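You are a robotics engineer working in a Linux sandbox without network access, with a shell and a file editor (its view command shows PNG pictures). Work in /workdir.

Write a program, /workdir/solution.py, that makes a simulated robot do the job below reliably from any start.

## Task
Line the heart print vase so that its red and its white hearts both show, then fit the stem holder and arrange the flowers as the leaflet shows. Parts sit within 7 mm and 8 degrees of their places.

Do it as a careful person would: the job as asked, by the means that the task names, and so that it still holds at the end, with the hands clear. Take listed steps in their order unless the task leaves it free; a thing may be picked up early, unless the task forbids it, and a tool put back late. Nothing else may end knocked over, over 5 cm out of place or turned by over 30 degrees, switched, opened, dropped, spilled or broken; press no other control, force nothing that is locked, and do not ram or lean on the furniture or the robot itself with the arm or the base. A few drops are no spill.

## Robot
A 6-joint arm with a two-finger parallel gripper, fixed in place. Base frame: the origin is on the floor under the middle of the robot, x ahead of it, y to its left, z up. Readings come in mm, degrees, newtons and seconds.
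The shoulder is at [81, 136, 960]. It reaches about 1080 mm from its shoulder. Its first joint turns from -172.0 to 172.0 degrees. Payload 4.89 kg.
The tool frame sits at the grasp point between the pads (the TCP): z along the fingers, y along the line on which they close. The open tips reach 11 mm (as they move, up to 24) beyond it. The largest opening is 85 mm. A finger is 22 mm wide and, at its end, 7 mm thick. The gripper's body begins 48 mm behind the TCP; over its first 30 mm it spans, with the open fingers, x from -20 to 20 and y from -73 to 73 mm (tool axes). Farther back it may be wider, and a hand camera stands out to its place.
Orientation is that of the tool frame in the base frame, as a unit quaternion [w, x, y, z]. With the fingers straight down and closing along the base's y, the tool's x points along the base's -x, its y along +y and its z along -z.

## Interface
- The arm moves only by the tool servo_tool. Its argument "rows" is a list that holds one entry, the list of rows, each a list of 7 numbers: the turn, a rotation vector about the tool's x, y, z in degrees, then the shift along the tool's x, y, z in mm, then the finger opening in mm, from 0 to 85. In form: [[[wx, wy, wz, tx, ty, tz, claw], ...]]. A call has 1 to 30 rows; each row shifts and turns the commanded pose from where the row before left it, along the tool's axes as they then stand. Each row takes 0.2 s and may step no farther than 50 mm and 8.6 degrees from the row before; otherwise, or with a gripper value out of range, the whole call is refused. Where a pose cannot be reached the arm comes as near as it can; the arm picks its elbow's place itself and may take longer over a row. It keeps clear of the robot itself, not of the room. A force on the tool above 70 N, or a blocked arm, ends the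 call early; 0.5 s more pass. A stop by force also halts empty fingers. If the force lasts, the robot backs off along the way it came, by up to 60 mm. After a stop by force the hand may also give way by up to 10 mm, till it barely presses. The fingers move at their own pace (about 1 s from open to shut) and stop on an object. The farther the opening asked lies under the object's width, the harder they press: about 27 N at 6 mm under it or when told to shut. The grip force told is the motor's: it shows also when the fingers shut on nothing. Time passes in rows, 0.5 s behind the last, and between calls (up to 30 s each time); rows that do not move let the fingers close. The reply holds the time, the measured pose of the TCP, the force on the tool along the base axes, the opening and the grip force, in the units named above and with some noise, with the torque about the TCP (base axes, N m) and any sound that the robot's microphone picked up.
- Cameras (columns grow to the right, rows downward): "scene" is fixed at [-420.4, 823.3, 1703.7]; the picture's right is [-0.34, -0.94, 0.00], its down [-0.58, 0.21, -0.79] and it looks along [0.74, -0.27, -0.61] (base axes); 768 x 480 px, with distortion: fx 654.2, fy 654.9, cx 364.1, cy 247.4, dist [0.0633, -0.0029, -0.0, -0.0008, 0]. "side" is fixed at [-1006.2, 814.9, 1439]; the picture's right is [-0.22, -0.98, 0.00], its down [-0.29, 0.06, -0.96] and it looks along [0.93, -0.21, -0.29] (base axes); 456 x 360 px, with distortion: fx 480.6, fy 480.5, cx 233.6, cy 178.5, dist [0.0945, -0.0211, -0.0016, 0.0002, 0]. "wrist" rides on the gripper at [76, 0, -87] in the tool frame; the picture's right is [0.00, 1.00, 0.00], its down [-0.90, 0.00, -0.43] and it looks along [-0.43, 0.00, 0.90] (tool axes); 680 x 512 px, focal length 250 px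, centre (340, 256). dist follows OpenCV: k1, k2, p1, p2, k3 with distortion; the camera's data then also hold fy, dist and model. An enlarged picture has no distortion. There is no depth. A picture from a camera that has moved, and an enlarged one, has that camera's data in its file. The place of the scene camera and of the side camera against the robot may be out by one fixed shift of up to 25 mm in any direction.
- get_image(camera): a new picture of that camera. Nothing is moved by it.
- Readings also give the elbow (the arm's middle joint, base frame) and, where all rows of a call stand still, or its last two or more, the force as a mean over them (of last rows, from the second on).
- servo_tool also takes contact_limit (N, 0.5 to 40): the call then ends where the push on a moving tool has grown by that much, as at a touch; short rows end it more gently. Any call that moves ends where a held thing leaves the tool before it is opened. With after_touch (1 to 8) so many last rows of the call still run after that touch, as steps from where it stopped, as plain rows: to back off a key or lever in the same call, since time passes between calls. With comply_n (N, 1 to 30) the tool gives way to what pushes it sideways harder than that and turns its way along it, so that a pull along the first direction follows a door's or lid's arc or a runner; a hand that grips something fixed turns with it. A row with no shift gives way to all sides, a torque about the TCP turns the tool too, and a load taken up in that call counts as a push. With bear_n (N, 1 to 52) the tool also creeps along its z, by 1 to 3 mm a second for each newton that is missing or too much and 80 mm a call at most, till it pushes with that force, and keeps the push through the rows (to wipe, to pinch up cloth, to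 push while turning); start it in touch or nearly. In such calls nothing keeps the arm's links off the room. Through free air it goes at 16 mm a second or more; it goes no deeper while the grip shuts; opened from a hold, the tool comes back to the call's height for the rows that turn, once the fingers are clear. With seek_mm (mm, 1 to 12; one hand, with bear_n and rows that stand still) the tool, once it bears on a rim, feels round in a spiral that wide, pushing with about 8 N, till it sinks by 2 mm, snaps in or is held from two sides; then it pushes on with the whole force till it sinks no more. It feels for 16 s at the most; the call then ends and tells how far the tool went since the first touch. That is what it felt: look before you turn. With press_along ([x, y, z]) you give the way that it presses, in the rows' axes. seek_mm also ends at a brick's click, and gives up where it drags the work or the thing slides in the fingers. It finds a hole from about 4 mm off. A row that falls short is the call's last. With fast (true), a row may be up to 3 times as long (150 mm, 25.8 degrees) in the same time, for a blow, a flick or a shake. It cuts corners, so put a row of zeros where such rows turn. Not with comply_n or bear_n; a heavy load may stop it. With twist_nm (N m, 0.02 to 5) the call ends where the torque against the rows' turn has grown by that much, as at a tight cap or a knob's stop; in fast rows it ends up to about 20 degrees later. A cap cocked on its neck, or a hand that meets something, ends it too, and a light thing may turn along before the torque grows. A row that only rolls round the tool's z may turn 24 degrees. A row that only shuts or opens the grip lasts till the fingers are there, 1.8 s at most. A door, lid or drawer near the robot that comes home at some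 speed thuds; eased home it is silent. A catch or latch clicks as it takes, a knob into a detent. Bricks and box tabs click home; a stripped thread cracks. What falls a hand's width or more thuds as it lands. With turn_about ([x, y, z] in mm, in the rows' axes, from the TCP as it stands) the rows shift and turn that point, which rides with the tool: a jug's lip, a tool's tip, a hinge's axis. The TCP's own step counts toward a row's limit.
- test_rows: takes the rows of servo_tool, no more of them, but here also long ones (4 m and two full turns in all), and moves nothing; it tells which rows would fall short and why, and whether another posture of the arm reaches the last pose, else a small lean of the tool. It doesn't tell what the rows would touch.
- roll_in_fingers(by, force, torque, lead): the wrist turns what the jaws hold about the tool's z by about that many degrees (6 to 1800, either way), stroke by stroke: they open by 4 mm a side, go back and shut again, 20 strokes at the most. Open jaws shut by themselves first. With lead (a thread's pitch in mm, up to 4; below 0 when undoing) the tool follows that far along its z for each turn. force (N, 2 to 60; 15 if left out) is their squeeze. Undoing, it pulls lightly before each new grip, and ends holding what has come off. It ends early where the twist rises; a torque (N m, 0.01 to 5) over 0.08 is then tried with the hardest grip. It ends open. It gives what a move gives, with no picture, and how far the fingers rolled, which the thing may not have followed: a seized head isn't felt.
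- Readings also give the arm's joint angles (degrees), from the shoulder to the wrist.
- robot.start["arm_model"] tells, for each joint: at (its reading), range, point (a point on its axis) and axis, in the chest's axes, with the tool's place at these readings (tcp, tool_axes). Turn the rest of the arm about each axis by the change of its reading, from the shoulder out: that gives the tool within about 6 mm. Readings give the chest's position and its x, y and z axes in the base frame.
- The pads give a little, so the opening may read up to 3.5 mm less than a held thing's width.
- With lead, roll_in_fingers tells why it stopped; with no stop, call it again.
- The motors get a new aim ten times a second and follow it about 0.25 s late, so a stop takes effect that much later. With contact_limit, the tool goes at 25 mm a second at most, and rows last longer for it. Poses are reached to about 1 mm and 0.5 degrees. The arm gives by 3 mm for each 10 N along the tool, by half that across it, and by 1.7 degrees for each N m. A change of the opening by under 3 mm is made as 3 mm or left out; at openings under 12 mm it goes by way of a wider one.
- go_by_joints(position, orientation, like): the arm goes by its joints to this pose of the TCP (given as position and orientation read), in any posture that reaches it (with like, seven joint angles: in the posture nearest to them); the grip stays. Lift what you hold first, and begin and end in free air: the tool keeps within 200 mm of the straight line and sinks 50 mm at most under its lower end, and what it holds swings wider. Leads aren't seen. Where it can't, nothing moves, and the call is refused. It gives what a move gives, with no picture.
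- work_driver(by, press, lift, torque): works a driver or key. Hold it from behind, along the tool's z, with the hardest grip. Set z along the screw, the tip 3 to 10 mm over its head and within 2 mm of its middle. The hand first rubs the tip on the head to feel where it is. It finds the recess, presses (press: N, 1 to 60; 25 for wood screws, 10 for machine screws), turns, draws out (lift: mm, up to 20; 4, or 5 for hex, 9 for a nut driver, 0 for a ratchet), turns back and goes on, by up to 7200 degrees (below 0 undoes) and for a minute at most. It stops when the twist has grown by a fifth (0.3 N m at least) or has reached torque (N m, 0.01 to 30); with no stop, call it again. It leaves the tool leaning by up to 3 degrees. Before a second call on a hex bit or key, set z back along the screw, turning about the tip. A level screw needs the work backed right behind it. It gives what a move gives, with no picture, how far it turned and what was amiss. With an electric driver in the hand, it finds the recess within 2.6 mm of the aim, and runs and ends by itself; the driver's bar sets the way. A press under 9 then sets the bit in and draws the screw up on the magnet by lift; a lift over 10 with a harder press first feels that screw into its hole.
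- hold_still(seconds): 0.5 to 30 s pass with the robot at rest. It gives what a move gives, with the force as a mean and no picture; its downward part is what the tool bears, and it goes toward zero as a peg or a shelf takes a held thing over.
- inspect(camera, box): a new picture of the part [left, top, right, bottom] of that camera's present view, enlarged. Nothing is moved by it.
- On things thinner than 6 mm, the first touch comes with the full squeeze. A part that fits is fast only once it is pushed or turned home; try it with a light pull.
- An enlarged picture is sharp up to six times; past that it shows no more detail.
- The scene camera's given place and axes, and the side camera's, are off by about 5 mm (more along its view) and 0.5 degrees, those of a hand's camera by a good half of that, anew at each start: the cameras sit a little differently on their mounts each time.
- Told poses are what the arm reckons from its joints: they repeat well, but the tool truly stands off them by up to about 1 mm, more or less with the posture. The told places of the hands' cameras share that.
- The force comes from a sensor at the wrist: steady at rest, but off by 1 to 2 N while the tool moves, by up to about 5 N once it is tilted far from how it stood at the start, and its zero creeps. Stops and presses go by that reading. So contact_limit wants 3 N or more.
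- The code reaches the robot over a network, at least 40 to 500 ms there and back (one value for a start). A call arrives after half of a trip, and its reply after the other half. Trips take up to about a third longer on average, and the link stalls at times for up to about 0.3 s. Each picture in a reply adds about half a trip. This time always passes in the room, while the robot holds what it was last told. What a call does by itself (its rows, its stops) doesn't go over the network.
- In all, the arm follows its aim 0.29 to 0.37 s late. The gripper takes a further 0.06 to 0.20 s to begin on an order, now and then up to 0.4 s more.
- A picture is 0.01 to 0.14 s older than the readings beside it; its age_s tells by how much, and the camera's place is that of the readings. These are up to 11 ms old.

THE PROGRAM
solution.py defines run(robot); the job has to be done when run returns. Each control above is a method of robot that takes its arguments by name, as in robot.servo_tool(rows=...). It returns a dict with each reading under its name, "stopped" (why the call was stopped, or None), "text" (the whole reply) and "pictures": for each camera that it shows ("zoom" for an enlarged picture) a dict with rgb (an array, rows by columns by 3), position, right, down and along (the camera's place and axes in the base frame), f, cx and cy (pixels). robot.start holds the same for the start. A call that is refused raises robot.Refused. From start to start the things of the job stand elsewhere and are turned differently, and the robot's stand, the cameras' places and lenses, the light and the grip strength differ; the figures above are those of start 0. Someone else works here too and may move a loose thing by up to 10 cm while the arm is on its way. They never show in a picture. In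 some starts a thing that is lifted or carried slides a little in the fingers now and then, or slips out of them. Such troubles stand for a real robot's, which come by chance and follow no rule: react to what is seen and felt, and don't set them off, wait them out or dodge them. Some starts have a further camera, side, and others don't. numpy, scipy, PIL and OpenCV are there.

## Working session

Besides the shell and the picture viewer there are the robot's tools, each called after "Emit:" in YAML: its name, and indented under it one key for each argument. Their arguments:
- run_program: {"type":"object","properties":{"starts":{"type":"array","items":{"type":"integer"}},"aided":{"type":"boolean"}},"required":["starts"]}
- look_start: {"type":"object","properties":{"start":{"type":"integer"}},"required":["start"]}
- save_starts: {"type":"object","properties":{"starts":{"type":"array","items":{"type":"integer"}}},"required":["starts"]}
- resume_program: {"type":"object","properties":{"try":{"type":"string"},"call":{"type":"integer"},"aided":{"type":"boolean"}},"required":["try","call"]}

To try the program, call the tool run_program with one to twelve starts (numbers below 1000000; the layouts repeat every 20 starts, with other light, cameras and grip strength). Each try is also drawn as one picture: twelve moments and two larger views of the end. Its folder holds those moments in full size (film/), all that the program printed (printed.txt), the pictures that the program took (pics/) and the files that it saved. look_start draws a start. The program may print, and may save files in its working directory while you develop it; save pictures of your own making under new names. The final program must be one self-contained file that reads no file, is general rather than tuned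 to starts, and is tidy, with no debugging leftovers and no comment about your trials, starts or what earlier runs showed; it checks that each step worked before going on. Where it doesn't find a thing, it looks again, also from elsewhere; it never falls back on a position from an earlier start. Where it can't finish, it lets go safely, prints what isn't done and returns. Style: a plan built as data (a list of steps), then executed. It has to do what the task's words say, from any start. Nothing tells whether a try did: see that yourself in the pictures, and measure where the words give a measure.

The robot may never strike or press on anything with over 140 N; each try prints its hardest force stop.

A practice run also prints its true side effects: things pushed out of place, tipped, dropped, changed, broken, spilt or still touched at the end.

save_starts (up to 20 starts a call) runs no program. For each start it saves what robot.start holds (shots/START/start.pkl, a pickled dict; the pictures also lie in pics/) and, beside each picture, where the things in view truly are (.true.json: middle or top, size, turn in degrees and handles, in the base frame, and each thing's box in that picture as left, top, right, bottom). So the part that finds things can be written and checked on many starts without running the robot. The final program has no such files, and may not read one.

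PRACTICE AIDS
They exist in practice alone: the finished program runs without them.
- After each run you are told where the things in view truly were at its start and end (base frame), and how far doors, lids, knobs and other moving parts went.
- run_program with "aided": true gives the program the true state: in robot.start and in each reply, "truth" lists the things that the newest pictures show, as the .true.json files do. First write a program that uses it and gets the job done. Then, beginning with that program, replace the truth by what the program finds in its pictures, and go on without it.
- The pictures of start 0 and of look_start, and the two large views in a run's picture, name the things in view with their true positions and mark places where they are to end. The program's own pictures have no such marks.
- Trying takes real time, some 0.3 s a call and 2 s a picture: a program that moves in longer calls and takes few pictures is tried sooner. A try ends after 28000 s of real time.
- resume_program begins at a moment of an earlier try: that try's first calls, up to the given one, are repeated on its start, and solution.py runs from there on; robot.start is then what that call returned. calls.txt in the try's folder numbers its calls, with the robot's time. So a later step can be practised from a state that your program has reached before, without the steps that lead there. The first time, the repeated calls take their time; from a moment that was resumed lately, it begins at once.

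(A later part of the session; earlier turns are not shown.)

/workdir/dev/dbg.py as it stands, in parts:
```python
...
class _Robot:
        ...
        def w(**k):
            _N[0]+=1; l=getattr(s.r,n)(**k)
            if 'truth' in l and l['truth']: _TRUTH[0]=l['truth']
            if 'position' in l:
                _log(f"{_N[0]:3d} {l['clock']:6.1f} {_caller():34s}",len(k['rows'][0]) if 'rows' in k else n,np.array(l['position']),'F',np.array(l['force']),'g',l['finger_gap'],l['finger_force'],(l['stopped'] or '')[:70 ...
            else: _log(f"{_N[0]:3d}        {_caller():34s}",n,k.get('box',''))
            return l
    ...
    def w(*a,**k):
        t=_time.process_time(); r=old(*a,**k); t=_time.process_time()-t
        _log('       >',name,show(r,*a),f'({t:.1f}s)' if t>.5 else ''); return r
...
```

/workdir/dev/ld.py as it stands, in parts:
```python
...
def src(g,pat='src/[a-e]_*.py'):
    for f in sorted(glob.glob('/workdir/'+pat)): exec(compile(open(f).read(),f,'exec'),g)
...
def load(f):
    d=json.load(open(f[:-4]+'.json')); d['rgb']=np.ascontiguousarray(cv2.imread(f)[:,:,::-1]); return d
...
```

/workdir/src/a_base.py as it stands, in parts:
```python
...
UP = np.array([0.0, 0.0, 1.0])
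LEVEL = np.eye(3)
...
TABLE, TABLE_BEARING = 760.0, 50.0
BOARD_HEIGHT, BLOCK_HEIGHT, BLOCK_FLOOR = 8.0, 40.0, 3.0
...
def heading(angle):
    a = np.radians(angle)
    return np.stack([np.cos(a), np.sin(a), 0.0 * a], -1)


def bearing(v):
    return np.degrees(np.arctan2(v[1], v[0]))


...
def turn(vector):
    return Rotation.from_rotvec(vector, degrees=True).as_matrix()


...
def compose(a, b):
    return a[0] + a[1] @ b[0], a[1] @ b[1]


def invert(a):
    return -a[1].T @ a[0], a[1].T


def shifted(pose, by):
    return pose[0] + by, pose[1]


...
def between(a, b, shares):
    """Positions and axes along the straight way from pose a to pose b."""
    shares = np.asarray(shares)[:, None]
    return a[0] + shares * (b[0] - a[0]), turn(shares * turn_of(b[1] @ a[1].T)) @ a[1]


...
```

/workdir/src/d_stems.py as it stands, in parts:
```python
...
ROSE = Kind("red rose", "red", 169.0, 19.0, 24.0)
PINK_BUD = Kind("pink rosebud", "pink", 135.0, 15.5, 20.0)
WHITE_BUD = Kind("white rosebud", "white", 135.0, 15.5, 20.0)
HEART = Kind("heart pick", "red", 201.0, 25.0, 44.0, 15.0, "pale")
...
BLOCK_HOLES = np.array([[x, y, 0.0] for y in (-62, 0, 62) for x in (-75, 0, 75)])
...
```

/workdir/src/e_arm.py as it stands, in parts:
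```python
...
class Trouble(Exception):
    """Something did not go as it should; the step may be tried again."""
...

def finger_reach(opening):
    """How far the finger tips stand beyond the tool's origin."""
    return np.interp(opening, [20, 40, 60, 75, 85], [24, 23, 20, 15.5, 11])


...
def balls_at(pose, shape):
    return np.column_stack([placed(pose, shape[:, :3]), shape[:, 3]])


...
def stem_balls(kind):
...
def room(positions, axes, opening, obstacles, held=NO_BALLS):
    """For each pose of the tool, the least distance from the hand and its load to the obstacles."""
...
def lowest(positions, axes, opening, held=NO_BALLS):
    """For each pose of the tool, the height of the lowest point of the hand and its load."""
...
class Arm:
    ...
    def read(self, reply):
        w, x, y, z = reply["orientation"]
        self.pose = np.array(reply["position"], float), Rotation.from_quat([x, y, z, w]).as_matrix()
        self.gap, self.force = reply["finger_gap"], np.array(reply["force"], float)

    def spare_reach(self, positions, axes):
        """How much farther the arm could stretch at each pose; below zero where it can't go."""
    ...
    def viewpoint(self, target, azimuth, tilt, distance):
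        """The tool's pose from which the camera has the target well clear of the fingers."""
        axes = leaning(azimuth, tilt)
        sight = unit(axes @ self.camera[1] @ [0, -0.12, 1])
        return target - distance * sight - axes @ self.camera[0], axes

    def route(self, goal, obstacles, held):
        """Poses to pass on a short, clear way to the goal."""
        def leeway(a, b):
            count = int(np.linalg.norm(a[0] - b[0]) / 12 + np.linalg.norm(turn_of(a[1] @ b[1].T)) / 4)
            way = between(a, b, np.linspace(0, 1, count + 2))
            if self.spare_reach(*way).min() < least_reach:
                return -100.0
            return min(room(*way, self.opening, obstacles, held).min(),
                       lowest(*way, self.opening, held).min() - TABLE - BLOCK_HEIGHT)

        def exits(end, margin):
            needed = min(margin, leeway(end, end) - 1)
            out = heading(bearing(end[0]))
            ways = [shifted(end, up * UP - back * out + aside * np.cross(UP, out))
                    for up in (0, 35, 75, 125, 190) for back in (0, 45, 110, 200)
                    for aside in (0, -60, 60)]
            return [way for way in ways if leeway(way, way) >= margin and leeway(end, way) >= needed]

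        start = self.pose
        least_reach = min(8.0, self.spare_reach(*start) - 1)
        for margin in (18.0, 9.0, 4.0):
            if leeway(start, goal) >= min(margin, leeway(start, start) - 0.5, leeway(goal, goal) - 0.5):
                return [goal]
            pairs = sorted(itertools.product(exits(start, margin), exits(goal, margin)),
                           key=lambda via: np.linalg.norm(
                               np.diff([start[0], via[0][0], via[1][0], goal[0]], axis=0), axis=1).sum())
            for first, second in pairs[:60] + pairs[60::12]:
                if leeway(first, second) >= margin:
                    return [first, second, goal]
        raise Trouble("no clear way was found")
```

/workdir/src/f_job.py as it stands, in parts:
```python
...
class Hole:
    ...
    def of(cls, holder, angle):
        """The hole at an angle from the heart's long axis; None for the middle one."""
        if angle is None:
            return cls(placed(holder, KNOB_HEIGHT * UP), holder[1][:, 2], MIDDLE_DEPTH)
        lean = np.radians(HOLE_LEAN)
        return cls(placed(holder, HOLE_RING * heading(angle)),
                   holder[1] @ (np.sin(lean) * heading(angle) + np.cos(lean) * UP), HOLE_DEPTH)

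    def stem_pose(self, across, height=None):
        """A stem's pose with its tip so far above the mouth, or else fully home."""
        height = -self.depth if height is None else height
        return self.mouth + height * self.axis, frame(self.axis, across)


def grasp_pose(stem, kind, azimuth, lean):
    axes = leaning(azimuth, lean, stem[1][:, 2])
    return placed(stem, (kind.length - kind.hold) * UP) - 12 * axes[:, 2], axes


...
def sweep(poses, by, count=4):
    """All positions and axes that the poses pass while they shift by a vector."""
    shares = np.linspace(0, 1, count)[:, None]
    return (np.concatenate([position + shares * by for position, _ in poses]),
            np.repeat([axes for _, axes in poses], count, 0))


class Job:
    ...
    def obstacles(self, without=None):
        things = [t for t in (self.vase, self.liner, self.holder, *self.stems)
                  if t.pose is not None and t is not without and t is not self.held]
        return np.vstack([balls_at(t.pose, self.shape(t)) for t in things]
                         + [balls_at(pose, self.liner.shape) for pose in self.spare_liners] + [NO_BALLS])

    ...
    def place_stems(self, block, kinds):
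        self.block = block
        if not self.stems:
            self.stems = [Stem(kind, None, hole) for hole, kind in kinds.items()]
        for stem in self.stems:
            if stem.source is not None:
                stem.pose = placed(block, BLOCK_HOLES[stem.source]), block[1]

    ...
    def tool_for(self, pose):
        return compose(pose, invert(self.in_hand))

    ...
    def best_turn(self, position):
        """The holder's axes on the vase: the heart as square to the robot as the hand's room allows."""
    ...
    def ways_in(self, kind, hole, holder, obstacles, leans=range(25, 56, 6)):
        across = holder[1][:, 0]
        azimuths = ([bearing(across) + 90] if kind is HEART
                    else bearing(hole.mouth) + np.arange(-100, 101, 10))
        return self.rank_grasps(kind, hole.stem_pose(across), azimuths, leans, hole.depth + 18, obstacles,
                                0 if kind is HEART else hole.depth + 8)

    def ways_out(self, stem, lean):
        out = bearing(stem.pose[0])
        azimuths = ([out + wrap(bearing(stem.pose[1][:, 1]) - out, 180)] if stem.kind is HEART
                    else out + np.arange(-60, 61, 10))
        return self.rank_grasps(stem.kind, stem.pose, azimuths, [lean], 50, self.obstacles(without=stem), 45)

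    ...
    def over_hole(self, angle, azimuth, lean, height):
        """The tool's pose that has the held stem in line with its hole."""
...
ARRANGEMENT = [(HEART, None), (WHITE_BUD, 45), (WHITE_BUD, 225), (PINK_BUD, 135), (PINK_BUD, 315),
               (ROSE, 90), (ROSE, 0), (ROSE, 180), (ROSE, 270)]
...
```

```bash
cd /workdir; grep '=== \|see_held_stem in\|take_stem .* lean\|trace\|stopped in\|route' runs/017_start8/log.txt | cut -c1-200 | tail -62
```

```text
=== step 1 line_vase [] after call 15 wall 35s cpu 5s
       > route [ 512.  627. 1061.] 
       > route [ 388.  729. 1020.] 
       > route [417. 782. 940.] 
       > route [ 416.  782. 1020.] [ 503.  709. 1057.] [ 549.  671. 1057.] (0.8s)
=== step 2 fit_holder [] after call 39 wall 92s cpu 6s
       > route [ 512.  625. 1062.] 
       > route [314. 656. 961.] 
       > route [337. 707. 879.] 
       > route [391. 682. 918.] [474. 671. 996.] [549. 668. 996.] (0.8s)
       > route [ 512.  625. 1067.] 
=== step 3 plant ['heart pick', None] after call 65 wall 151s cpu 10s
       > route [ 529.  438. 1055.] 
       > route [ 607.  367. 1055.] 
       > route [ 698.  529. 1005.] 
       > take_stem heart pick None lean 25 
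       > route [ 665.  501. 1137.] [ 488.  613. 1178.] [ 439.  647. 1143.] (0.5s)
       > trace heart pick end[-0.5 -0.  -2.6] head[ -1.  -0. 186.] seen=1.00 
       > see_held_stem in hand [ 79.5   0.5 180.5] axis [-24.4  -0.  -51.8] | at [440.4 651.2 946.2] mid [ 440.4  650.5 1046.7] true [([442.0, 651.0, 1047.0], -42.0, 0, [946.0, 1148.0])] 
       > route [ 551.  672. 1142.] 
 87  151.1 feel<plant                         12 [ 550.8  672.  1090.7] F [1.4 0.7 1.1] g 49.6 18.9 stopped in row 12: the force on the tool changed by as much as was ask 
=== step 4 plant ['white rosebud', 45] after call 89 wall 198s cpu 11s
       > route [ 522.  637. 1135.] [550. 510. 938.] [550. 510. 938.] 
       > trace white rosebud end[ 0.2 -0.  35.1] head[  1.7  -0.1 123. ] seen=0.99 
       > trace white rosebud end[ 0.2 -0.  35.4] head[  1.   -0.1 123. ] seen=0.99 
       > take_stem white rosebud 45 lean 55 (0.6s)
       > route [554. 508. 980.] [ 597.  553. 1083.] [ 628.  675. 1048.] 
       > trace white rosebud end[ 0.5 -0.  -0.4] head[ -0.2   0.  123. ] seen=1.00 
       > see_held_stem in hand [100.3  -0.6  83.3] axis [-46.6   0.4 -33.3] | at [583.  679.6 924.9] mid [603.9 681.1 989.1] true [([604.0, 682.0, 989.0], 35.0, 18, [918.0, 1059.0])] 
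106  188.7 feel<plant                         11 [ 612.8  672.8 1003.2] F [2.5 1.  0.9] g 24.4 14.1 stopped in row 11: the force on the tool changed by as much as was ask 
=== step 5 plant ['white rosebud', 225] after call 108 wall 244s cpu 12s
       > route [ 641.  600. 1046.] [615. 444. 976.] [646. 393. 941.] 
       > trace white rosebud end[ 0.   0.  34.9] head[  0.7   0.  123. ] seen=0.99 
       > trace white rosebud end[-0.  -0.  34.4] head[ -0.  -0. 123.] seen=0.99 
       > take_stem white rosebud 225 lean 31 (0.7s)
       > route [578. 420. 984.] [ 463.  539. 1088.] [ 479.  663. 1053.] (0.5s)
       > trace white rosebud end[ 0.  -0.  -0.9] head[  0.5   0.  123. ] seen=1.00 
       > see_held_stem in hand [ 62.5   1.7 119. ] axis [-29.   -0.7 -49.4] | at [523.2 674.  925.6] mid [502.8 671.2 989.9] true [([503.0, 671.0, 990.0], -45.0, 18, [919.0, 1061.0])] 
125  225.3 feel<plant                         10 [ 493.3  664.9 1007.1] F [1.1 0.8 0.2] g 24.4 11.9 stopped in row 10: the force on the tool changed by as much as was ask 
=== step 6 plant ['pink rosebud', 135] after call 127 wall 294s cpu 14s
       > route [ 501.  592. 1049.] [597. 451. 939.] [597. 451. 939.] 
       > trace pink rosebud end[ 0.   0.  35.4] head[  0.5  -0.  123. ] seen=0.99 
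       > trace pink rosebud end[-0.2  0.  35.1] head[ -0.5   0.  123. ] seen=0.99 
       > take_stem pink rosebud 135 lean 49 (0.7s)
       > route [598. 450. 946.] [ 424.  693. 1049.] [ 537.  748. 1049.] (2.2s)
       > trace pink rosebud end[ 0.7 -0.  -1.1] head[ -0.  -0. 123.] seen=1.00 
       > see_held_stem in hand [92.6  0.4 93.1] axis [-43.1  -0.1 -37.8] | at [550.9 706.2 925.8] mid [548.3 727.1 989.9] true [([549.0, 727.0, 989.0], -96.0, 18, [919.0, 1059.0])] 
139  257.0 feel<plant                         10 [ 537.7  732.6 1004.5] F [-0.4 -0.4  0.3] g 24.4 14.1 stopped in row 10: the force on the tool changed by as much as was ask 
=== step 7 plant ['pink rosebud', 315] after call 141 wall 347s cpu 17s
       > route [ 425.  693. 1084.] [ 577.  517. 1017.] [649. 496. 942.] (0.6s)
       > trace pink rosebud end[-0.2  0.4 33.6] head[  0.2  -0.4 123. ] seen=0.99 
       > trace pink rosebud end[-0.  -0.  34.1] head[ -0.4   0.6 123. ] seen=0.99 
       > take_stem pink rosebud 315 lean 25 (0.8s)
       > route [577. 517. 984.] [ 526.  568. 1053.] [ 557.  601. 1053.] (0.5s)
       > trace pink rosebud end[-0.6  1.1 -2.1] head[  0.  -0. 123.] seen=1.00 
       > see_held_stem in hand [ 51.8  -0.8 124.5] axis [-24.   0. -52.] | at [555.4 646.6 925.7] mid [557.9 625.6 989.8] true [([557.0, 625.0, 990.0], 18.0, 18, [920.0, 1060.0])] 
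160  298.8 feel<plant                         11 [ 555.2  616.4 1007.6] F [ 2.   0.3 -0.2] g 24.4 11.9 stopped in row 11: the force on the tool changed by as much as was ask 
=== step 8 plant ['red rose', 90] after call 162 wall 405s cpu 18s
       > route [ 601.  561. 1051.] [603. 548. 975.] [603. 548. 975.] 
       > trace red rose end[-0.2 -0.1 33.6] head[  0.2   0.1 157. ] seen=1.00 
       > trace red rose end[-0.2 -0.1 34.1] head[ -0.5  -0.1 157. ] seen=1.00 
       > take_stem red rose 90 lean 37 (0.6s)
```

```bash
cd /workdir && python3 - <<'E'
s=open('/workdir/src/e_arm.py').read()
s=s[:s.index('    def route(')]+'''    def route(self, goal, obstacles, held):
        """Poses to pass on a short, clear way to the goal, found by growing ways from both ends."""
        def leeway(way):
            return np.minimum(room(*way, self.opening, obstacles, held),
                              lowest(*way, self.opening, held) - TABLE - BLOCK_HEIGHT)

        def clear(a, b):
            way = between(a, b, np.linspace(0, 1, int(apart(a, b) / 9) + 2))
            needed = np.min([np.minimum(margin, gap - 1 + 0.2 * np.linalg.norm(way[0] - end, axis=1))
                             for end, gap in zip(ends[0], gaps)], 0)
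            return (self.spare_reach(*way).min() >= least_reach
                    and all((leeway((way[0][k::-step], way[1][k::-step])) >= needed[k::-step]).all()
                            for k, step in ((-1, 5), (-1, 1))))

        def wander(pose, other):
            out = heading(bearing(pose[0]))
            spread = random.choice((15, 35, 70))
            axes = between(pose, other, [random.choice((0, 0, 0.3, 1))])[1][0]
            return (pose[0] + spread * (random.normal(size=3) + 0.5 * UP),
                    turn(np.cross(out, UP) * random.choice((0, 0, spread / 4))) @ axes)

        def shortened(way):
            way = [way[0]] + [pose for a, b in itertools.pairwise(way)
                              for pose in zip(*between(a, b, [0.25, 0.5, 0.75, 1]))]
            kept, at = [way[0]], 0
            while at < len(way) - 1:
                at = next((k for k in range(len(way) - 1, at + 1, -1) if clear(way[at], way[k])), at + 1)
                kept.append(way[at])
            return kept

        start, random = self.pose, np.random.default_rng(0)
        ends = between(start, goal, [0, 1])
        gaps, least_reach = leeway(ends), min(8.0, self.spare_reach(*start) - 1)
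        trees, found = ([[start]], [[goal]]), []
        for count in range(3000):
            margin = max(5.0, 18 - count / 60) if not found else margin
            if count == 0 and clear(start, goal):
                return [goal]
            mine, theirs = trees[count % 2], trees[1 - count % 2]
            way = mine[random.integers(len(mine))]
            pose = wander(way[-1], theirs[0][0])
            if not (clear(pose, pose) and clear(way[-1], pose)):
                continue
            mine.append(way + [pose])
            other = min(theirs, key=lambda w: apart(w[-1], pose))
            if clear(pose, other[-1]):
                whole = mine[-1] + other[::-1]
                found.append(shortened(whole[::-1] if count % 2 else whole))
            if len(found) == 4:
                break
        if not found:
            raise Trouble("no clear way was found")
        return min(found, key=lambda way: sum(apart(a, b) for a, b in itertools.pairwise(way)))[1:]
'''
s=s.replace('''def finger_reach''','''def apart(a, b):
    """About how far the hand and its load move between two poses."""
    return np.linalg.norm(a[0] - b[0]) + 100 * np.linalg.norm(a[1] - b[1])


def finger_reach''')
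open('/workdir/src/e_arm.py','w').write(s)
E
cat > dev/plan_test.py <<'E'
# planning only: perfect arm, true places
from ld import *; src(globals(),'src/[a-f]_*.py')
class Fake:
    Refused=RuntimeError
    def __init__(s,st): s.start=st
    def get_image(s,camera): return s.start
def things(n):
    T={}
    for f in glob.glob(f'/workdir/shots/{n}/pics/*.true.json'):
        j=json.load(open(f)); j=j if isinstance(j,list) else [v for v in j.values() if isinstance(v,list)][0]
        for t in j:
            if 'centre' in t: T[(t['name'],round(t['centre'][0]),round(t['centre'][1]))]=t
    return list(T.values())
def setup(n,dv=(0,0)):
    st=pickle.load(open(f'/workdir/shots/{n}/start.pkl','rb')); j=Job(Fake(st)); T=things(n)
    g=lambda nm:[t for t in T if t['name']==nm]
    V=np.r_[np.add(g('heart print vase')[0]['centre'][:2],dv),905]
    j.vase.pose=V,LEVEL; j.liner.pose=V-7*UP,LEVEL
    h=g('heart pick')[0]; R=turn(h['yaw']*UP); B=np.r_[h['centre'][:2],763]-R@BLOCK_HOLES[7]
    j.place_stems((B,R),dict(enumerate([WHITE_BUD,PINK_BUD,WHITE_BUD,ROSE,PINK_BUD,ROSE,ROSE,HEART,ROSE])))
    return j
if __name__=='__main__':
  for n in map(int,sys.argv[1:]):
    j=setup(n); a=j.arm; V=j.vase.pose[0]; t0=time.time()
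    j.holder.pose=V+6*UP,j.best_turn(V+6*UP); out=[f'{n} {V[:2]} phi {bearing(j.holder.pose[1][:,0])-bearing(V)+90:.0f}']
    a.pose=a.viewpoint(V,50,20,300)
    for kind,angle in ARRANGEMENT:
        hole=Hole.of(j.holder.pose,angle)
        stem=min((s for s in j.stems if s.kind is kind and s.source is not None),key=lambda s:np.linalg.norm(s.pose[0]))
        outs={}
        for way in j.ways_in(kind,hole,j.holder.pose,j.obstacles()):
            if way[2] not in outs: outs[way[2]]=way,j.ways_out(stem,way[2])[0]
        (g1,az2,_),(g2,az,lean)=max(outs.values(),key=lambda w:min(w[0][0],w[1][0],14))
        a.opening=2*kind.head+14; G=grasp_pose(stem.pose,kind,az,lean); r=[]
        def go(goal):
            t=time.time()
            try: w=[a.pose]+a.route(goal,j.obstacles(),j.load()); r.append(f'{len(w)-1}/{sum(np.linalg.norm(p[0]-q[0]) for p,q in itertools.pairwise(w)):.0f}/{time.time()-t:.0f}s')
            except Trouble: r.append('FAIL')
            a.pose=goal
        go(shifted(G,45*UP)); r.clear() if r[0]!='FAIL' else 0
        j.held=stem; j.in_hand=compose(invert(G),stem.pose); stem.source=None; a.pose=shifted(G,52*UP); a.opening=kind.squeeze+5
        go(j.over_hole(angle,az2,lean,14)); j.held=None; stem.pose=hole.stem_pose(j.holder.pose[1][:,0])
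        a.pose=shifted(j.tool_for(hole.stem_pose(a.pose[1]@j.in_hand[1][:,0])),45*hole.axis)
        out.append(f'{kind.name[0]}{angle}:{g1:.0f},{g2:.0f},a{lean} {" ".join(r)}')
    print(' | '.join(out),f'{time.time()-t0:.0f}s',flush=True)
E
cd dev; (timeout 550 python3 plan_test.py 8 0 1 2 3 > /tmp/p1.txt 2>&1 &  timeout 550 python3 plan_test.py 4 5 6 7 9 > /tmp/p2.txt 2>&1; wait); cat /tmp/p1.txt /tmp/p2.txt
```

```text
8 [554. 676.] phi 0 | hNone:93,15,a25 3/273/0s | w45:20,29,a55 3/319/0s | w225:22,26,a31 2/489/0s | p135:10,35,a49 2/643/1s | p315:22,8,a25 2/286/0s | r90:7,21,a37 4/390/1s | r0:19,31,a31 2/276/0s | r180:19,20,a31 3/608/1s | r270:20,100,a43 2/389/0s 10s
0 [543. 657.] phi 0 | hNone:100,15,a25 3/275/0s | w45:21,29,a49 3/354/0s | w225:22,24,a31 2/482/0s | p135:13,30,a49 3/605/1s | p315:22,9,a25 2/272/0s | r90:7,27,a37 3/423/1s | r0:19,26,a31 3/251/0s | r180:19,18,a31 4/647/2s | r270:20,98,a43 2/379/0s 10s
1 [535. 692.] phi 0 | hNone:91,15,a25 3/340/1s | w45:18,26,a55 2/448/0s | w225:22,22,a31 2/279/0s | p135:10,32,a49 2/647/1s | p315:22,8,a25 2/361/0s | r90:7,33,a37 4/483/1s | r0:19,24,a31 2/187/0s | r180:19,80,a31 4/689/1s | r270:20,22,a43 2/366/1s 10s
2 [485. 710.] phi 0 | hNone:100,15,a25 3/385/0s | w45:22,24,a55 2/280/0s | w225:22,23,a31 2/609/1s | p135:10,33,a49 2/677/1s | p315:22,9,a25 3/290/0s | r90:7,34,a37 3/316/1s | r0:19,29,a31 2/306/0s | r180:19,52,a31 5/650/1s | r270:20,100,a43 2/414/0s 10s
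3 [560. 692.] phi -10 | hNone:75,14,a25 3/310/0s | w45:21,24,a49 3/335/0s | w225:20,23,a31 2/496/0s | p135:5,33,a55 2/625/1s | p315:26,9,a25 2/388/0s | r90:6,31,a37 3/423/1s | r0:19,29,a31 3/264/0s | r180:19,21,a31 3/609/2s | r270:20,100,a43 2/368/0s 11s
4 [479. 668.] phi 0 | hNone:100,15,a25 3/350/0s | w45:21,28,a49 3/406/0s | w225:22,26,a31 2/299/0s | p135:17,35,a43 2/656/1s | p315:22,8,a25 2/400/0s | r90:11,32,a31 5/471/1s | r0:19,31,a31 2/193/0s | r180:19,77,a31 3/707/2s | r270:20,31,a43 3/563/1s 11s
5 [532. 653.] phi 0 | hNone:100,14,a25 3/356/0s | w45:21,28,a49 3/306/0s | w225:22,24,a31 2/475/0s | p135:13,30,a49 2/642/1s | p315:22,9,a25 2/285/0s | r90:11,22,a31 4/416/1s | r0:19,26,a31 2/268/0s | r180:19,18,a31 5/597/2s | r270:20,100,a43 2/405/0s 10s
6 [537. 662.] phi 0 | hNone:100,15,a25 3/360/0s | w45:21,28,a49 3/316/0s | w225:22,20,a31 2/492/0s | p135:13,31,a49 2/646/1s | p315:22,7,a25 2/285/0s | r90:7,27,a37 3/418/1s | r0:19,27,a31 2/274/0s | r180:19,22,a31 3/584/1s | r270:20,100,a43 2/399/0s 10s
7 [528. 686.] phi 0 | hNone:99,15,a25 3/301/0s | w45:15,23,a55 3/423/0s | w225:22,24,a31 2/282/0s | p135:10,33,a49 2/651/1s | p315:22,10,a25 2/420/0s | r90:7,34,a37 3/516/1s | r0:19,28,a31 2/190/0s | r180:19,79,a31 4/686/1s | r270:20,23,a43 2/478/0s 9s
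9 [552. 660.] phi 0 | hNone:100,15,a25 3/265/0s | w45:20,22,a49 3/364/1s | w225:22,24,a31 2/288/0s | p135:10,34,a49 3/562/1s | p315:22,9,a25 2/406/0s | r90:7,33,a37 3/539/1s | r0:19,16,a31 2/162/0s | r180:19,78,a31 4/690/1s | r270:20,26,a43 3/438/1s 10s
```

```bash
cd /workdir && cat > dev/t12.py <<'E'
from plan_test import *
for n in (3,8,4):
  j=setup(n); a=j.arm; V=j.vase.pose[0]+6*UP
  for phi in (-20,-10,0,10,20,30,45):
    H=V,turn((bearing(V)-90+phi)*UP); ob=balls_at(H,j.holder.shape); out=[]
    for kind,ang in ARRANGEMENT:
        hole=Hole.of(H,ang); g,az,lean=j.ways_in(kind,hole,H,ob)[0]; sp=hole.stem_pose(H[1][:,0])
        way=sweep([grasp_pose(sp,kind,az,lean)],(hole.depth+18)*hole.axis)
        if g<16: out.append(f'{kind.name[0]}{ang}: {g:.0f} room {room(*way,2*kind.head+10,ob).min():.0f} reach {a.spare_reach(*way).min():.0f} az {az-bearing(V):.0f} a{lean}')
        ob=np.vstack([ob,balls_at(sp,stem_balls(kind))])
    print(n,phi,' | '.join(out))
print(a.length,a.side_step,a.wrist_length,a.tool_length)
E
cd dev; python3 t12.py
```

```text
3 -20 p135: -2 room -2 reach 2 az -59 a55 | r90: 7 room 11 reach 11 az -11 a37
3 -10 p135: 5 room 5 reach 13 az -59 a55 | r90: 6 room 11 reach 6 az -0 a37
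3 0 w45: 15 room 15 reach 47 az 59 a55 | p135: 10 room 10 reach 11 az -59 a49 | r90: 4 room 6 reach 30 az 0 a43
3 10 w45: 5 room 5 reach 32 az 59 a55 | p135: 13 room 13 reach 27 az -59 a49 | r90: 4 room 11 reach 4 az 0 a37
3 20 w45: -2 room -2 reach 1 az 59 a49 | r90: 7 room 11 reach 8 az 11 a37
3 30 w45: -6 room -6 reach 1 az -10 a31 | r90: 7 room 11 reach 12 az 21 a37
3 45 w45: -6 room -6 reach -4 az 10 a31 | r90: 11 room 11 reach 35 az -49 a55
8 -20 p135: -2 room -2 reach 2 az -59 a49 | r90: 7 room 11 reach 26 az -11 a37
8 -10 p135: 5 room 5 reach 28 az -59 a55 | r90: 8 room 11 reach 10 az -20 a37
8 0 p135: 10 room 10 reach 27 az -59 a49 | r90: 7 room 11 reach 15 az -10 a37
8 10 w45: 6 room 15 reach 6 az 69 a55 | r90: 7 room 11 reach 19 az 0 a37
8 20 w45: 0 room 1 reach 0 az -1 a25 | r90: 7 room 11 reach 23 az 11 a37
8 30 w45: -6 room -6 reach 16 az -10 a31 | r90: 7 room 11 reach 27 az 21 a37
8 45 w45: -6 room -6 reach 12 az 10 a31
4 -20 p135: 3 room 3 reach 39 az 11 a25 | r90: 11 room 11 reach 16 az 9 a25
4 -10 p135: 10 room 10 reach 25 az -69 a49 | r90: 11 room 12 reach 17 az -30 a31
4 0 r90: 11 room 12 reach 28 az 20 a31
4 10 w45: 15 room 15 reach 51 az 69 a55 | r90: 11 room 12 reach 20 az 30 a31
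4 20 w45: 3 room 3 reach 43 az -11 a25 | r90: 12 room 12 reach 12 az 41 a31
4 30 w45: 3 room 3 reach 36 az -0 a25 | r90: 11 room 11 reach 22 az 1 a25
4 45 w45: 4 room 4 reach 29 az 10 a25
817.1323359315738 133.9633 99.92040999999998 242.00189999999998
```

```bash
cd /workdir && ls && wc -l src/* && cat build.sh resume.sh && cat src/a_base.py src/b_view.py
```

```text
build.sh
dev
pics
resume.sh
runs
shots
solution.py
src
start0
v
  106 src/a_base.py
  171 src/b_view.py
   78 src/c_parts.py
  170 src/d_stems.py
  251 src/e_arm.py
  528 src/f_job.py
 1304 total
#!/bin/bash
# build.sh [dev]: joins the sources into solution.py
cd /workdir
python3 - "$@" <<'P'
import glob,sys
s='\n\n\n'.join(open(f).read().strip('\n') for f in sorted(glob.glob('src/*.py')))+'\n'
for extra in sys.argv[1:]: s+=open(f'dev/{extra}.py').read()
compile(s,'solution.py','exec'); open('solution.py','w').write(s); print(len(s.splitlines()),'lines')
P
#!/bin/bash
# resume.sh RUN STEP : builds a dev solution that goes on from that step
cd /workdir
python3 - "$@" <<'P'
import sys,glob
d=glob.glob(f'runs/{sys.argv[1]}*')[0]; k=int(sys.argv[2])
open('dev/res.py','w').write(f"_RESUME[0]={open(f'{d}/state{k}.pkl','rb').read()!r}\nPLAN=PLAN[{k}:]\n")
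print(d,[l for l in open(d+'/log.txt') if l.startswith(f'=== step {k} ')][0])
P
./build.sh dbg res
"""Lines the heart print vase, fits the stem holder and arranges the flowers.

Everything is measured with the hand camera. Lengths are in mm, angles in degrees.
A pose is a pair (position, 3x3 axes) in the base frame unless it is said to be in
the hand.
"""
import copy
import itertools
from dataclasses import dataclass
from functools import partial

import cv2
import numpy as np
from scipy import ndimage
from scipy.optimize import least_squares, linear_sum_assignment
from scipy.spatial.transform import Rotation

UP = np.array([0.0, 0.0, 1.0])
LEVEL = np.eye(3)

# ---------------------------------------------------------------- the kit

TABLE, TABLE_BEARING = 760.0, 50.0
BOARD_HEIGHT, BLOCK_HEIGHT, BLOCK_FLOOR = 8.0, 40.0, 3.0
VASE_RADIUS, VASE_BORE, VASE_HEIGHT, VASE_FLOOR = 42.5, 39.5, 145.0, 12.0
LINER_RADIUS, LINER_HEIGHT = 37.4, 126.0
# The holder's origin is the middle of its flange's top face.
FLANGE_RADIUS, FLANGE_THICK, PLUG_RADIUS, HOLDER_DEPTH = 46.0, 6.0, 34.5, 36.0
KNOB_RADIUS, KNOB_HEIGHT, KNOB_MOUTH = 11.0, 19.3, 4.0
HOLE_RING, HOLE_LEAN, HOLE_DEPTH, MIDDLE_DEPTH = 26.3, 18.0, 33.0, 38.0
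MOUTH_RING, HOLE_MOUTH = 27.2, 4.5
STEM_RADIUS = 2.0


# ---------------------------------------------------------------- geometry

def unit(v):
    v = np.asarray(v, float)
    return v / np.linalg.norm(v, axis=-1, keepdims=True)


def heading(angle):
    a = np.radians(angle)
    return np.stack([np.cos(a), np.sin(a), 0.0 * a], -1)


def bearing(v):
    return np.degrees(np.arctan2(v[1], v[0]))


def wrap(angle, period=360.0):
    return (angle + period / 2) % period - period / 2


def turn(vector):
    return Rotation.from_rotvec(vector, degrees=True).as_matrix()


def turn_of(axes):
    return Rotation.from_matrix(axes).as_rotvec(degrees=True)


def angle_between(a, b):
    return np.degrees(np.arccos(np.clip(unit(a) @ unit(b), -1, 1)))


def frame(z, x):
    """Axes with the given z, and with x as near to the given one as can be."""
    z = unit(z)
    x = unit(x - z * (z @ x))
    return np.column_stack([x, np.cross(z, x), z])


def leaning(azimuth, tilt, axis=UP):
    """Tool axes that point down `axis`, tilted towards `azimuth`, the camera below."""
    ahead = frame(axis, heading(azimuth))[:, 0]
    t = np.radians(tilt)
    return frame(ahead * np.sin(t) - axis * np.cos(t), -ahead * np.cos(t) - axis * np.sin(t))


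def compose(a, b):
    return a[0] + a[1] @ b[0], a[1] @ b[1]


def invert(a):
    return -a[1].T @ a[0], a[1].T


def shifted(pose, by):
    return pose[0] + by, pose[1]


def placed(pose, points):
    return pose[0] + np.asarray(points) @ pose[1].T


def between(a, b, shares):
    """Positions and axes along the straight way from pose a to pose b."""
    shares = np.asarray(shares)[:, None]
    return a[0] + shares * (b[0] - a[0]), turn(shares * turn_of(b[1] @ a[1].T)) @ a[1]


def circle(radius, z=0.0, count=48):
    return radius * heading(np.arange(count) * 360.0 / count) + z * UP


# ---------------------------------------------------------------- pictures

class View:
    """A picture of the hand camera, with its mounting error taken out."""

    def __init__(self, picture, mount, tool):
        axes = np.column_stack([picture["right"], picture["down"], picture["along"]])
        self.told = np.array(picture["position"], float), Rotation.from_matrix(axes).as_matrix()
        self.tool = tool
        self.f = picture["f"]
        self.centre = np.array([picture["cx"], picture["cy"]]) - 0.5
        self.rgb = cv2.GaussianBlur(np.asarray(picture["rgb"], np.float32), (0, 0), 0.7)
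        self.remount(mount)

    def remount(self, mount):
        self.eye, self.axes = compose(self.told, mount)

    def tinted(self, colour):
        """The same view, showing only how much each pixel looks like a colour."""
        other = copy.copy(self)
        other.rgb = np.dstack([50 + 50 * likeness(self.rgb, colour)] * 3)
        return other

    def project(self, points):
        local = (points - self.eye) @ self.axes
        return self.centre + self.f * local[..., :2] / np.maximum(local[..., 2:], 1.0)

    def scale(self, point):
        """Pixels for each mm at a point."""
        return self.f / ((point - self.eye) @ self.axes[:, 2])

    def inside(self, pixels):
        height, width = self.rgb.shape[:2]
        return np.all((pixels > 1) & (pixels < [width - 2, height - 2]), axis=-1)

    def sample(self, pixels, image=None):
        image = self.rgb if image is None else image
        flat = pixels.reshape(-1, pixels.shape[-2], 2).astype(np.float32)
        out = cv2.remap(image, flat, None, cv2.INTER_LINEAR, borderMode=cv2.BORDER_REPLICATE)
        return out.reshape(pixels.shape[:-1] + image.shape[2:])


class Grid:
    """A square of level ground round a point, in which things are searched for."""

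    def __init__(self, middle, half, step):
        self.step = step
        ticks = np.arange(-half, half + step / 2, step)
        x, y = np.meshgrid(middle[0] + ticks, middle[1] + ticks)
        self.points = np.stack([x, y, 0 * x], -1)

    def flatten(self, view, z, image=None):
        """The picture laid out on the plane at height z, and where it covers that plane."""
        pixels = view.project(self.points + z * UP)
        return view.sample(pixels, image), view.inside(pixels)

    def ring_sum(self, field, radius, width, waves):
        """Mean of a complex field round a ring, weighted by exp(-i waves angle)."""
        size = int((radius + 3 * width) / self.step)
        y, x = np.mgrid[-size:size + 1, -size:size + 1] * self.step
        kernel = np.exp(-0.5 * ((np.hypot(x, y) - radius) / width) ** 2)
        kernel = kernel / kernel.sum() * np.exp(-1j * waves * np.arctan2(y, x))

        def correlate(a, b):
            return cv2.filter2D(np.float32(a), -1, np.float32(b), borderType=cv2.BORDER_CONSTANT)

        return (correlate(field.real, kernel.real) - correlate(field.imag, kernel.imag)
                + 1j * (correlate(field.real, kernel.imag) + correlate(field.imag, kernel.real)))

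    def peaks(self, score, count, apart):
        """The best separate cells, as (row and column, ground point)."""
        tops = np.argwhere((score == ndimage.maximum_filter(score, int(2 * apart / self.step) | 1))
                           & (score > 0))
        order = np.argsort(-score[tuple(tops.T)])[:count]
        return [(tuple(tops[i]), self.points[tuple(tops[i])]) for i in order]


def rim_score(grid, view, z, radius):
    """How well edges follow a level circle of this radius and height, about each cell."""
    flat, seen = grid.flatten(view, z)
    flat = np.log(flat + 25)
    slope = cv2.Sobel(flat, -1, 1, 0) + 1j * cv2.Sobel(flat, -1, 0, 1)
    field = (slope ** 2).mean(-1) * seen
    field /= np.abs(field) + 0.05
    return grid.ring_sum(field, radius, max(1.2, grid.step), 2).real


def outline(view, pose, cloud, count):
    """Points and tangents along the outline of a convex body, in the body's frame."""
    pixels = view.project(placed(pose, cloud))
    order = cv2.convexHull(pixels.astype(np.float32), returnPoints=False)[:, 0]
    order = np.append(order, order[0])
    along = np.append(0, np.cumsum(np.linalg.norm(np.diff(pixels[order], axis=0), axis=1)))
    stations = np.linspace(0, along[-1], count, endpoint=False)
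    side = np.searchsorted(along, stations, "right") - 1
    sides = cloud[order[side + 1]] - cloud[order[side]]
    share = (stations - along[side]) / (along[side + 1] - along[side])
    return cloud[order[side]] + share[:, None] * sides, unit(sides)


def ring_edge(radius, centre, count):
    points = circle(radius, 0, count)
    return points + centre, unit(np.cross(UP, points))


def join_edges(edges):
    return tuple(np.concatenate(column) for column in zip(*edges))


def match_edges(view, pose, edges, reach):
    """For each model point the nearest clear edge across it, within `reach` mm.

    Gives the points, the edges' pixels, the normals, and which points found an edge.
    """
    points, tangents = edges
    pixels = view.project(placed(pose, points))
    keep = view.inside(pixels)
    points, pixels = points[keep], pixels[keep]
    if len(points) == 0:
        return points, pixels, pixels, np.zeros(0, bool)
    along = unit(view.project(placed(pose, points + 0.2 * tangents[keep])) - pixels)
    normals = along[:, ::-1] * [1, -1]
    span = max(2.5, reach * view.scale(pose[0]))
    steps = np.arange(-span - 1, span + 1.01, 0.5)
    line = pixels[:, None] + steps[:, None] * normals[:, None]
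    profile = np.log(sum(view.sample(line + k * along[:, None]) for k in (-1.2, 0, 1.2)) / 3 + 30)
    strength = np.linalg.norm(profile[:, 4:] - profile[:, :-4], axis=-1)
    steps = steps[2:-2]
    middle = strength[:, 1:-1]
    crest = (middle >= strength[:, :-2]) & (middle > strength[:, 2:]) & (middle > 0.035)
    worth = crest * np.minimum(middle, 0.2) * np.exp(-(steps[1:-1] / span) ** 2)
    rows, best = np.arange(len(points)), worth.argmax(1) + 1
    a, b, c = (strength[rows, best + k] for k in (-1, 0, 1))
    offset = steps[best] + 0.25 * np.clip((a - c) / np.minimum(a - 2 * b + c, -1e-6), -1, 1)
    return points, pixels + offset[:, None] * normals, normals, worth.max(1) > 0


def misfit(view, pose, match):
    """Distances in mm between matched edges and the model."""
    points, pixels, normals, found = match
    gaps = ((view.project(placed(pose, points)) - pixels) * normals).sum(1)
    return gaps[found] / view.scale(pose[0])


def moved(pose, delta):
    return pose[0] + delta[:3], turn(delta[3:]) @ pose[1]


def fit(views, model, pose, slack, reaches=(4, 2.5, 1.5, 1, 0.7)):
    """Fits a model's edges to pictures.

    `slack` is how far the pose may be expected to be off: three shifts, three turns.
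    Gives the pose and the share of the model's points that lie on an edge.
    """
    slack, delta = np.asarray(slack, float), np.zeros(6)
    for reach in reaches:
        now = moved(pose, delta * slack)
        matches = [match_edges(v, now, model(v, now), reach) for v in views]

        def residuals(d):
            trial = moved(pose, d * slack)
            gaps = np.concatenate([misfit(v, trial, m) for v, m in zip(views, matches)])
            return np.append(np.sign(gaps) * np.sqrt(np.log1p((4 * gaps / reach) ** 2)), d)

        delta = least_squares(residuals, delta, max_nfev=12).x
    pose = moved(pose, delta * slack)
    good = sum((np.abs(misfit(v, pose, m)) < max(0.4, 0.8 / v.scale(pose[0]))).sum()
               for v, m in zip(views, matches))
    return pose, good / max(60, sum(len(m[0]) for m in matches))
```

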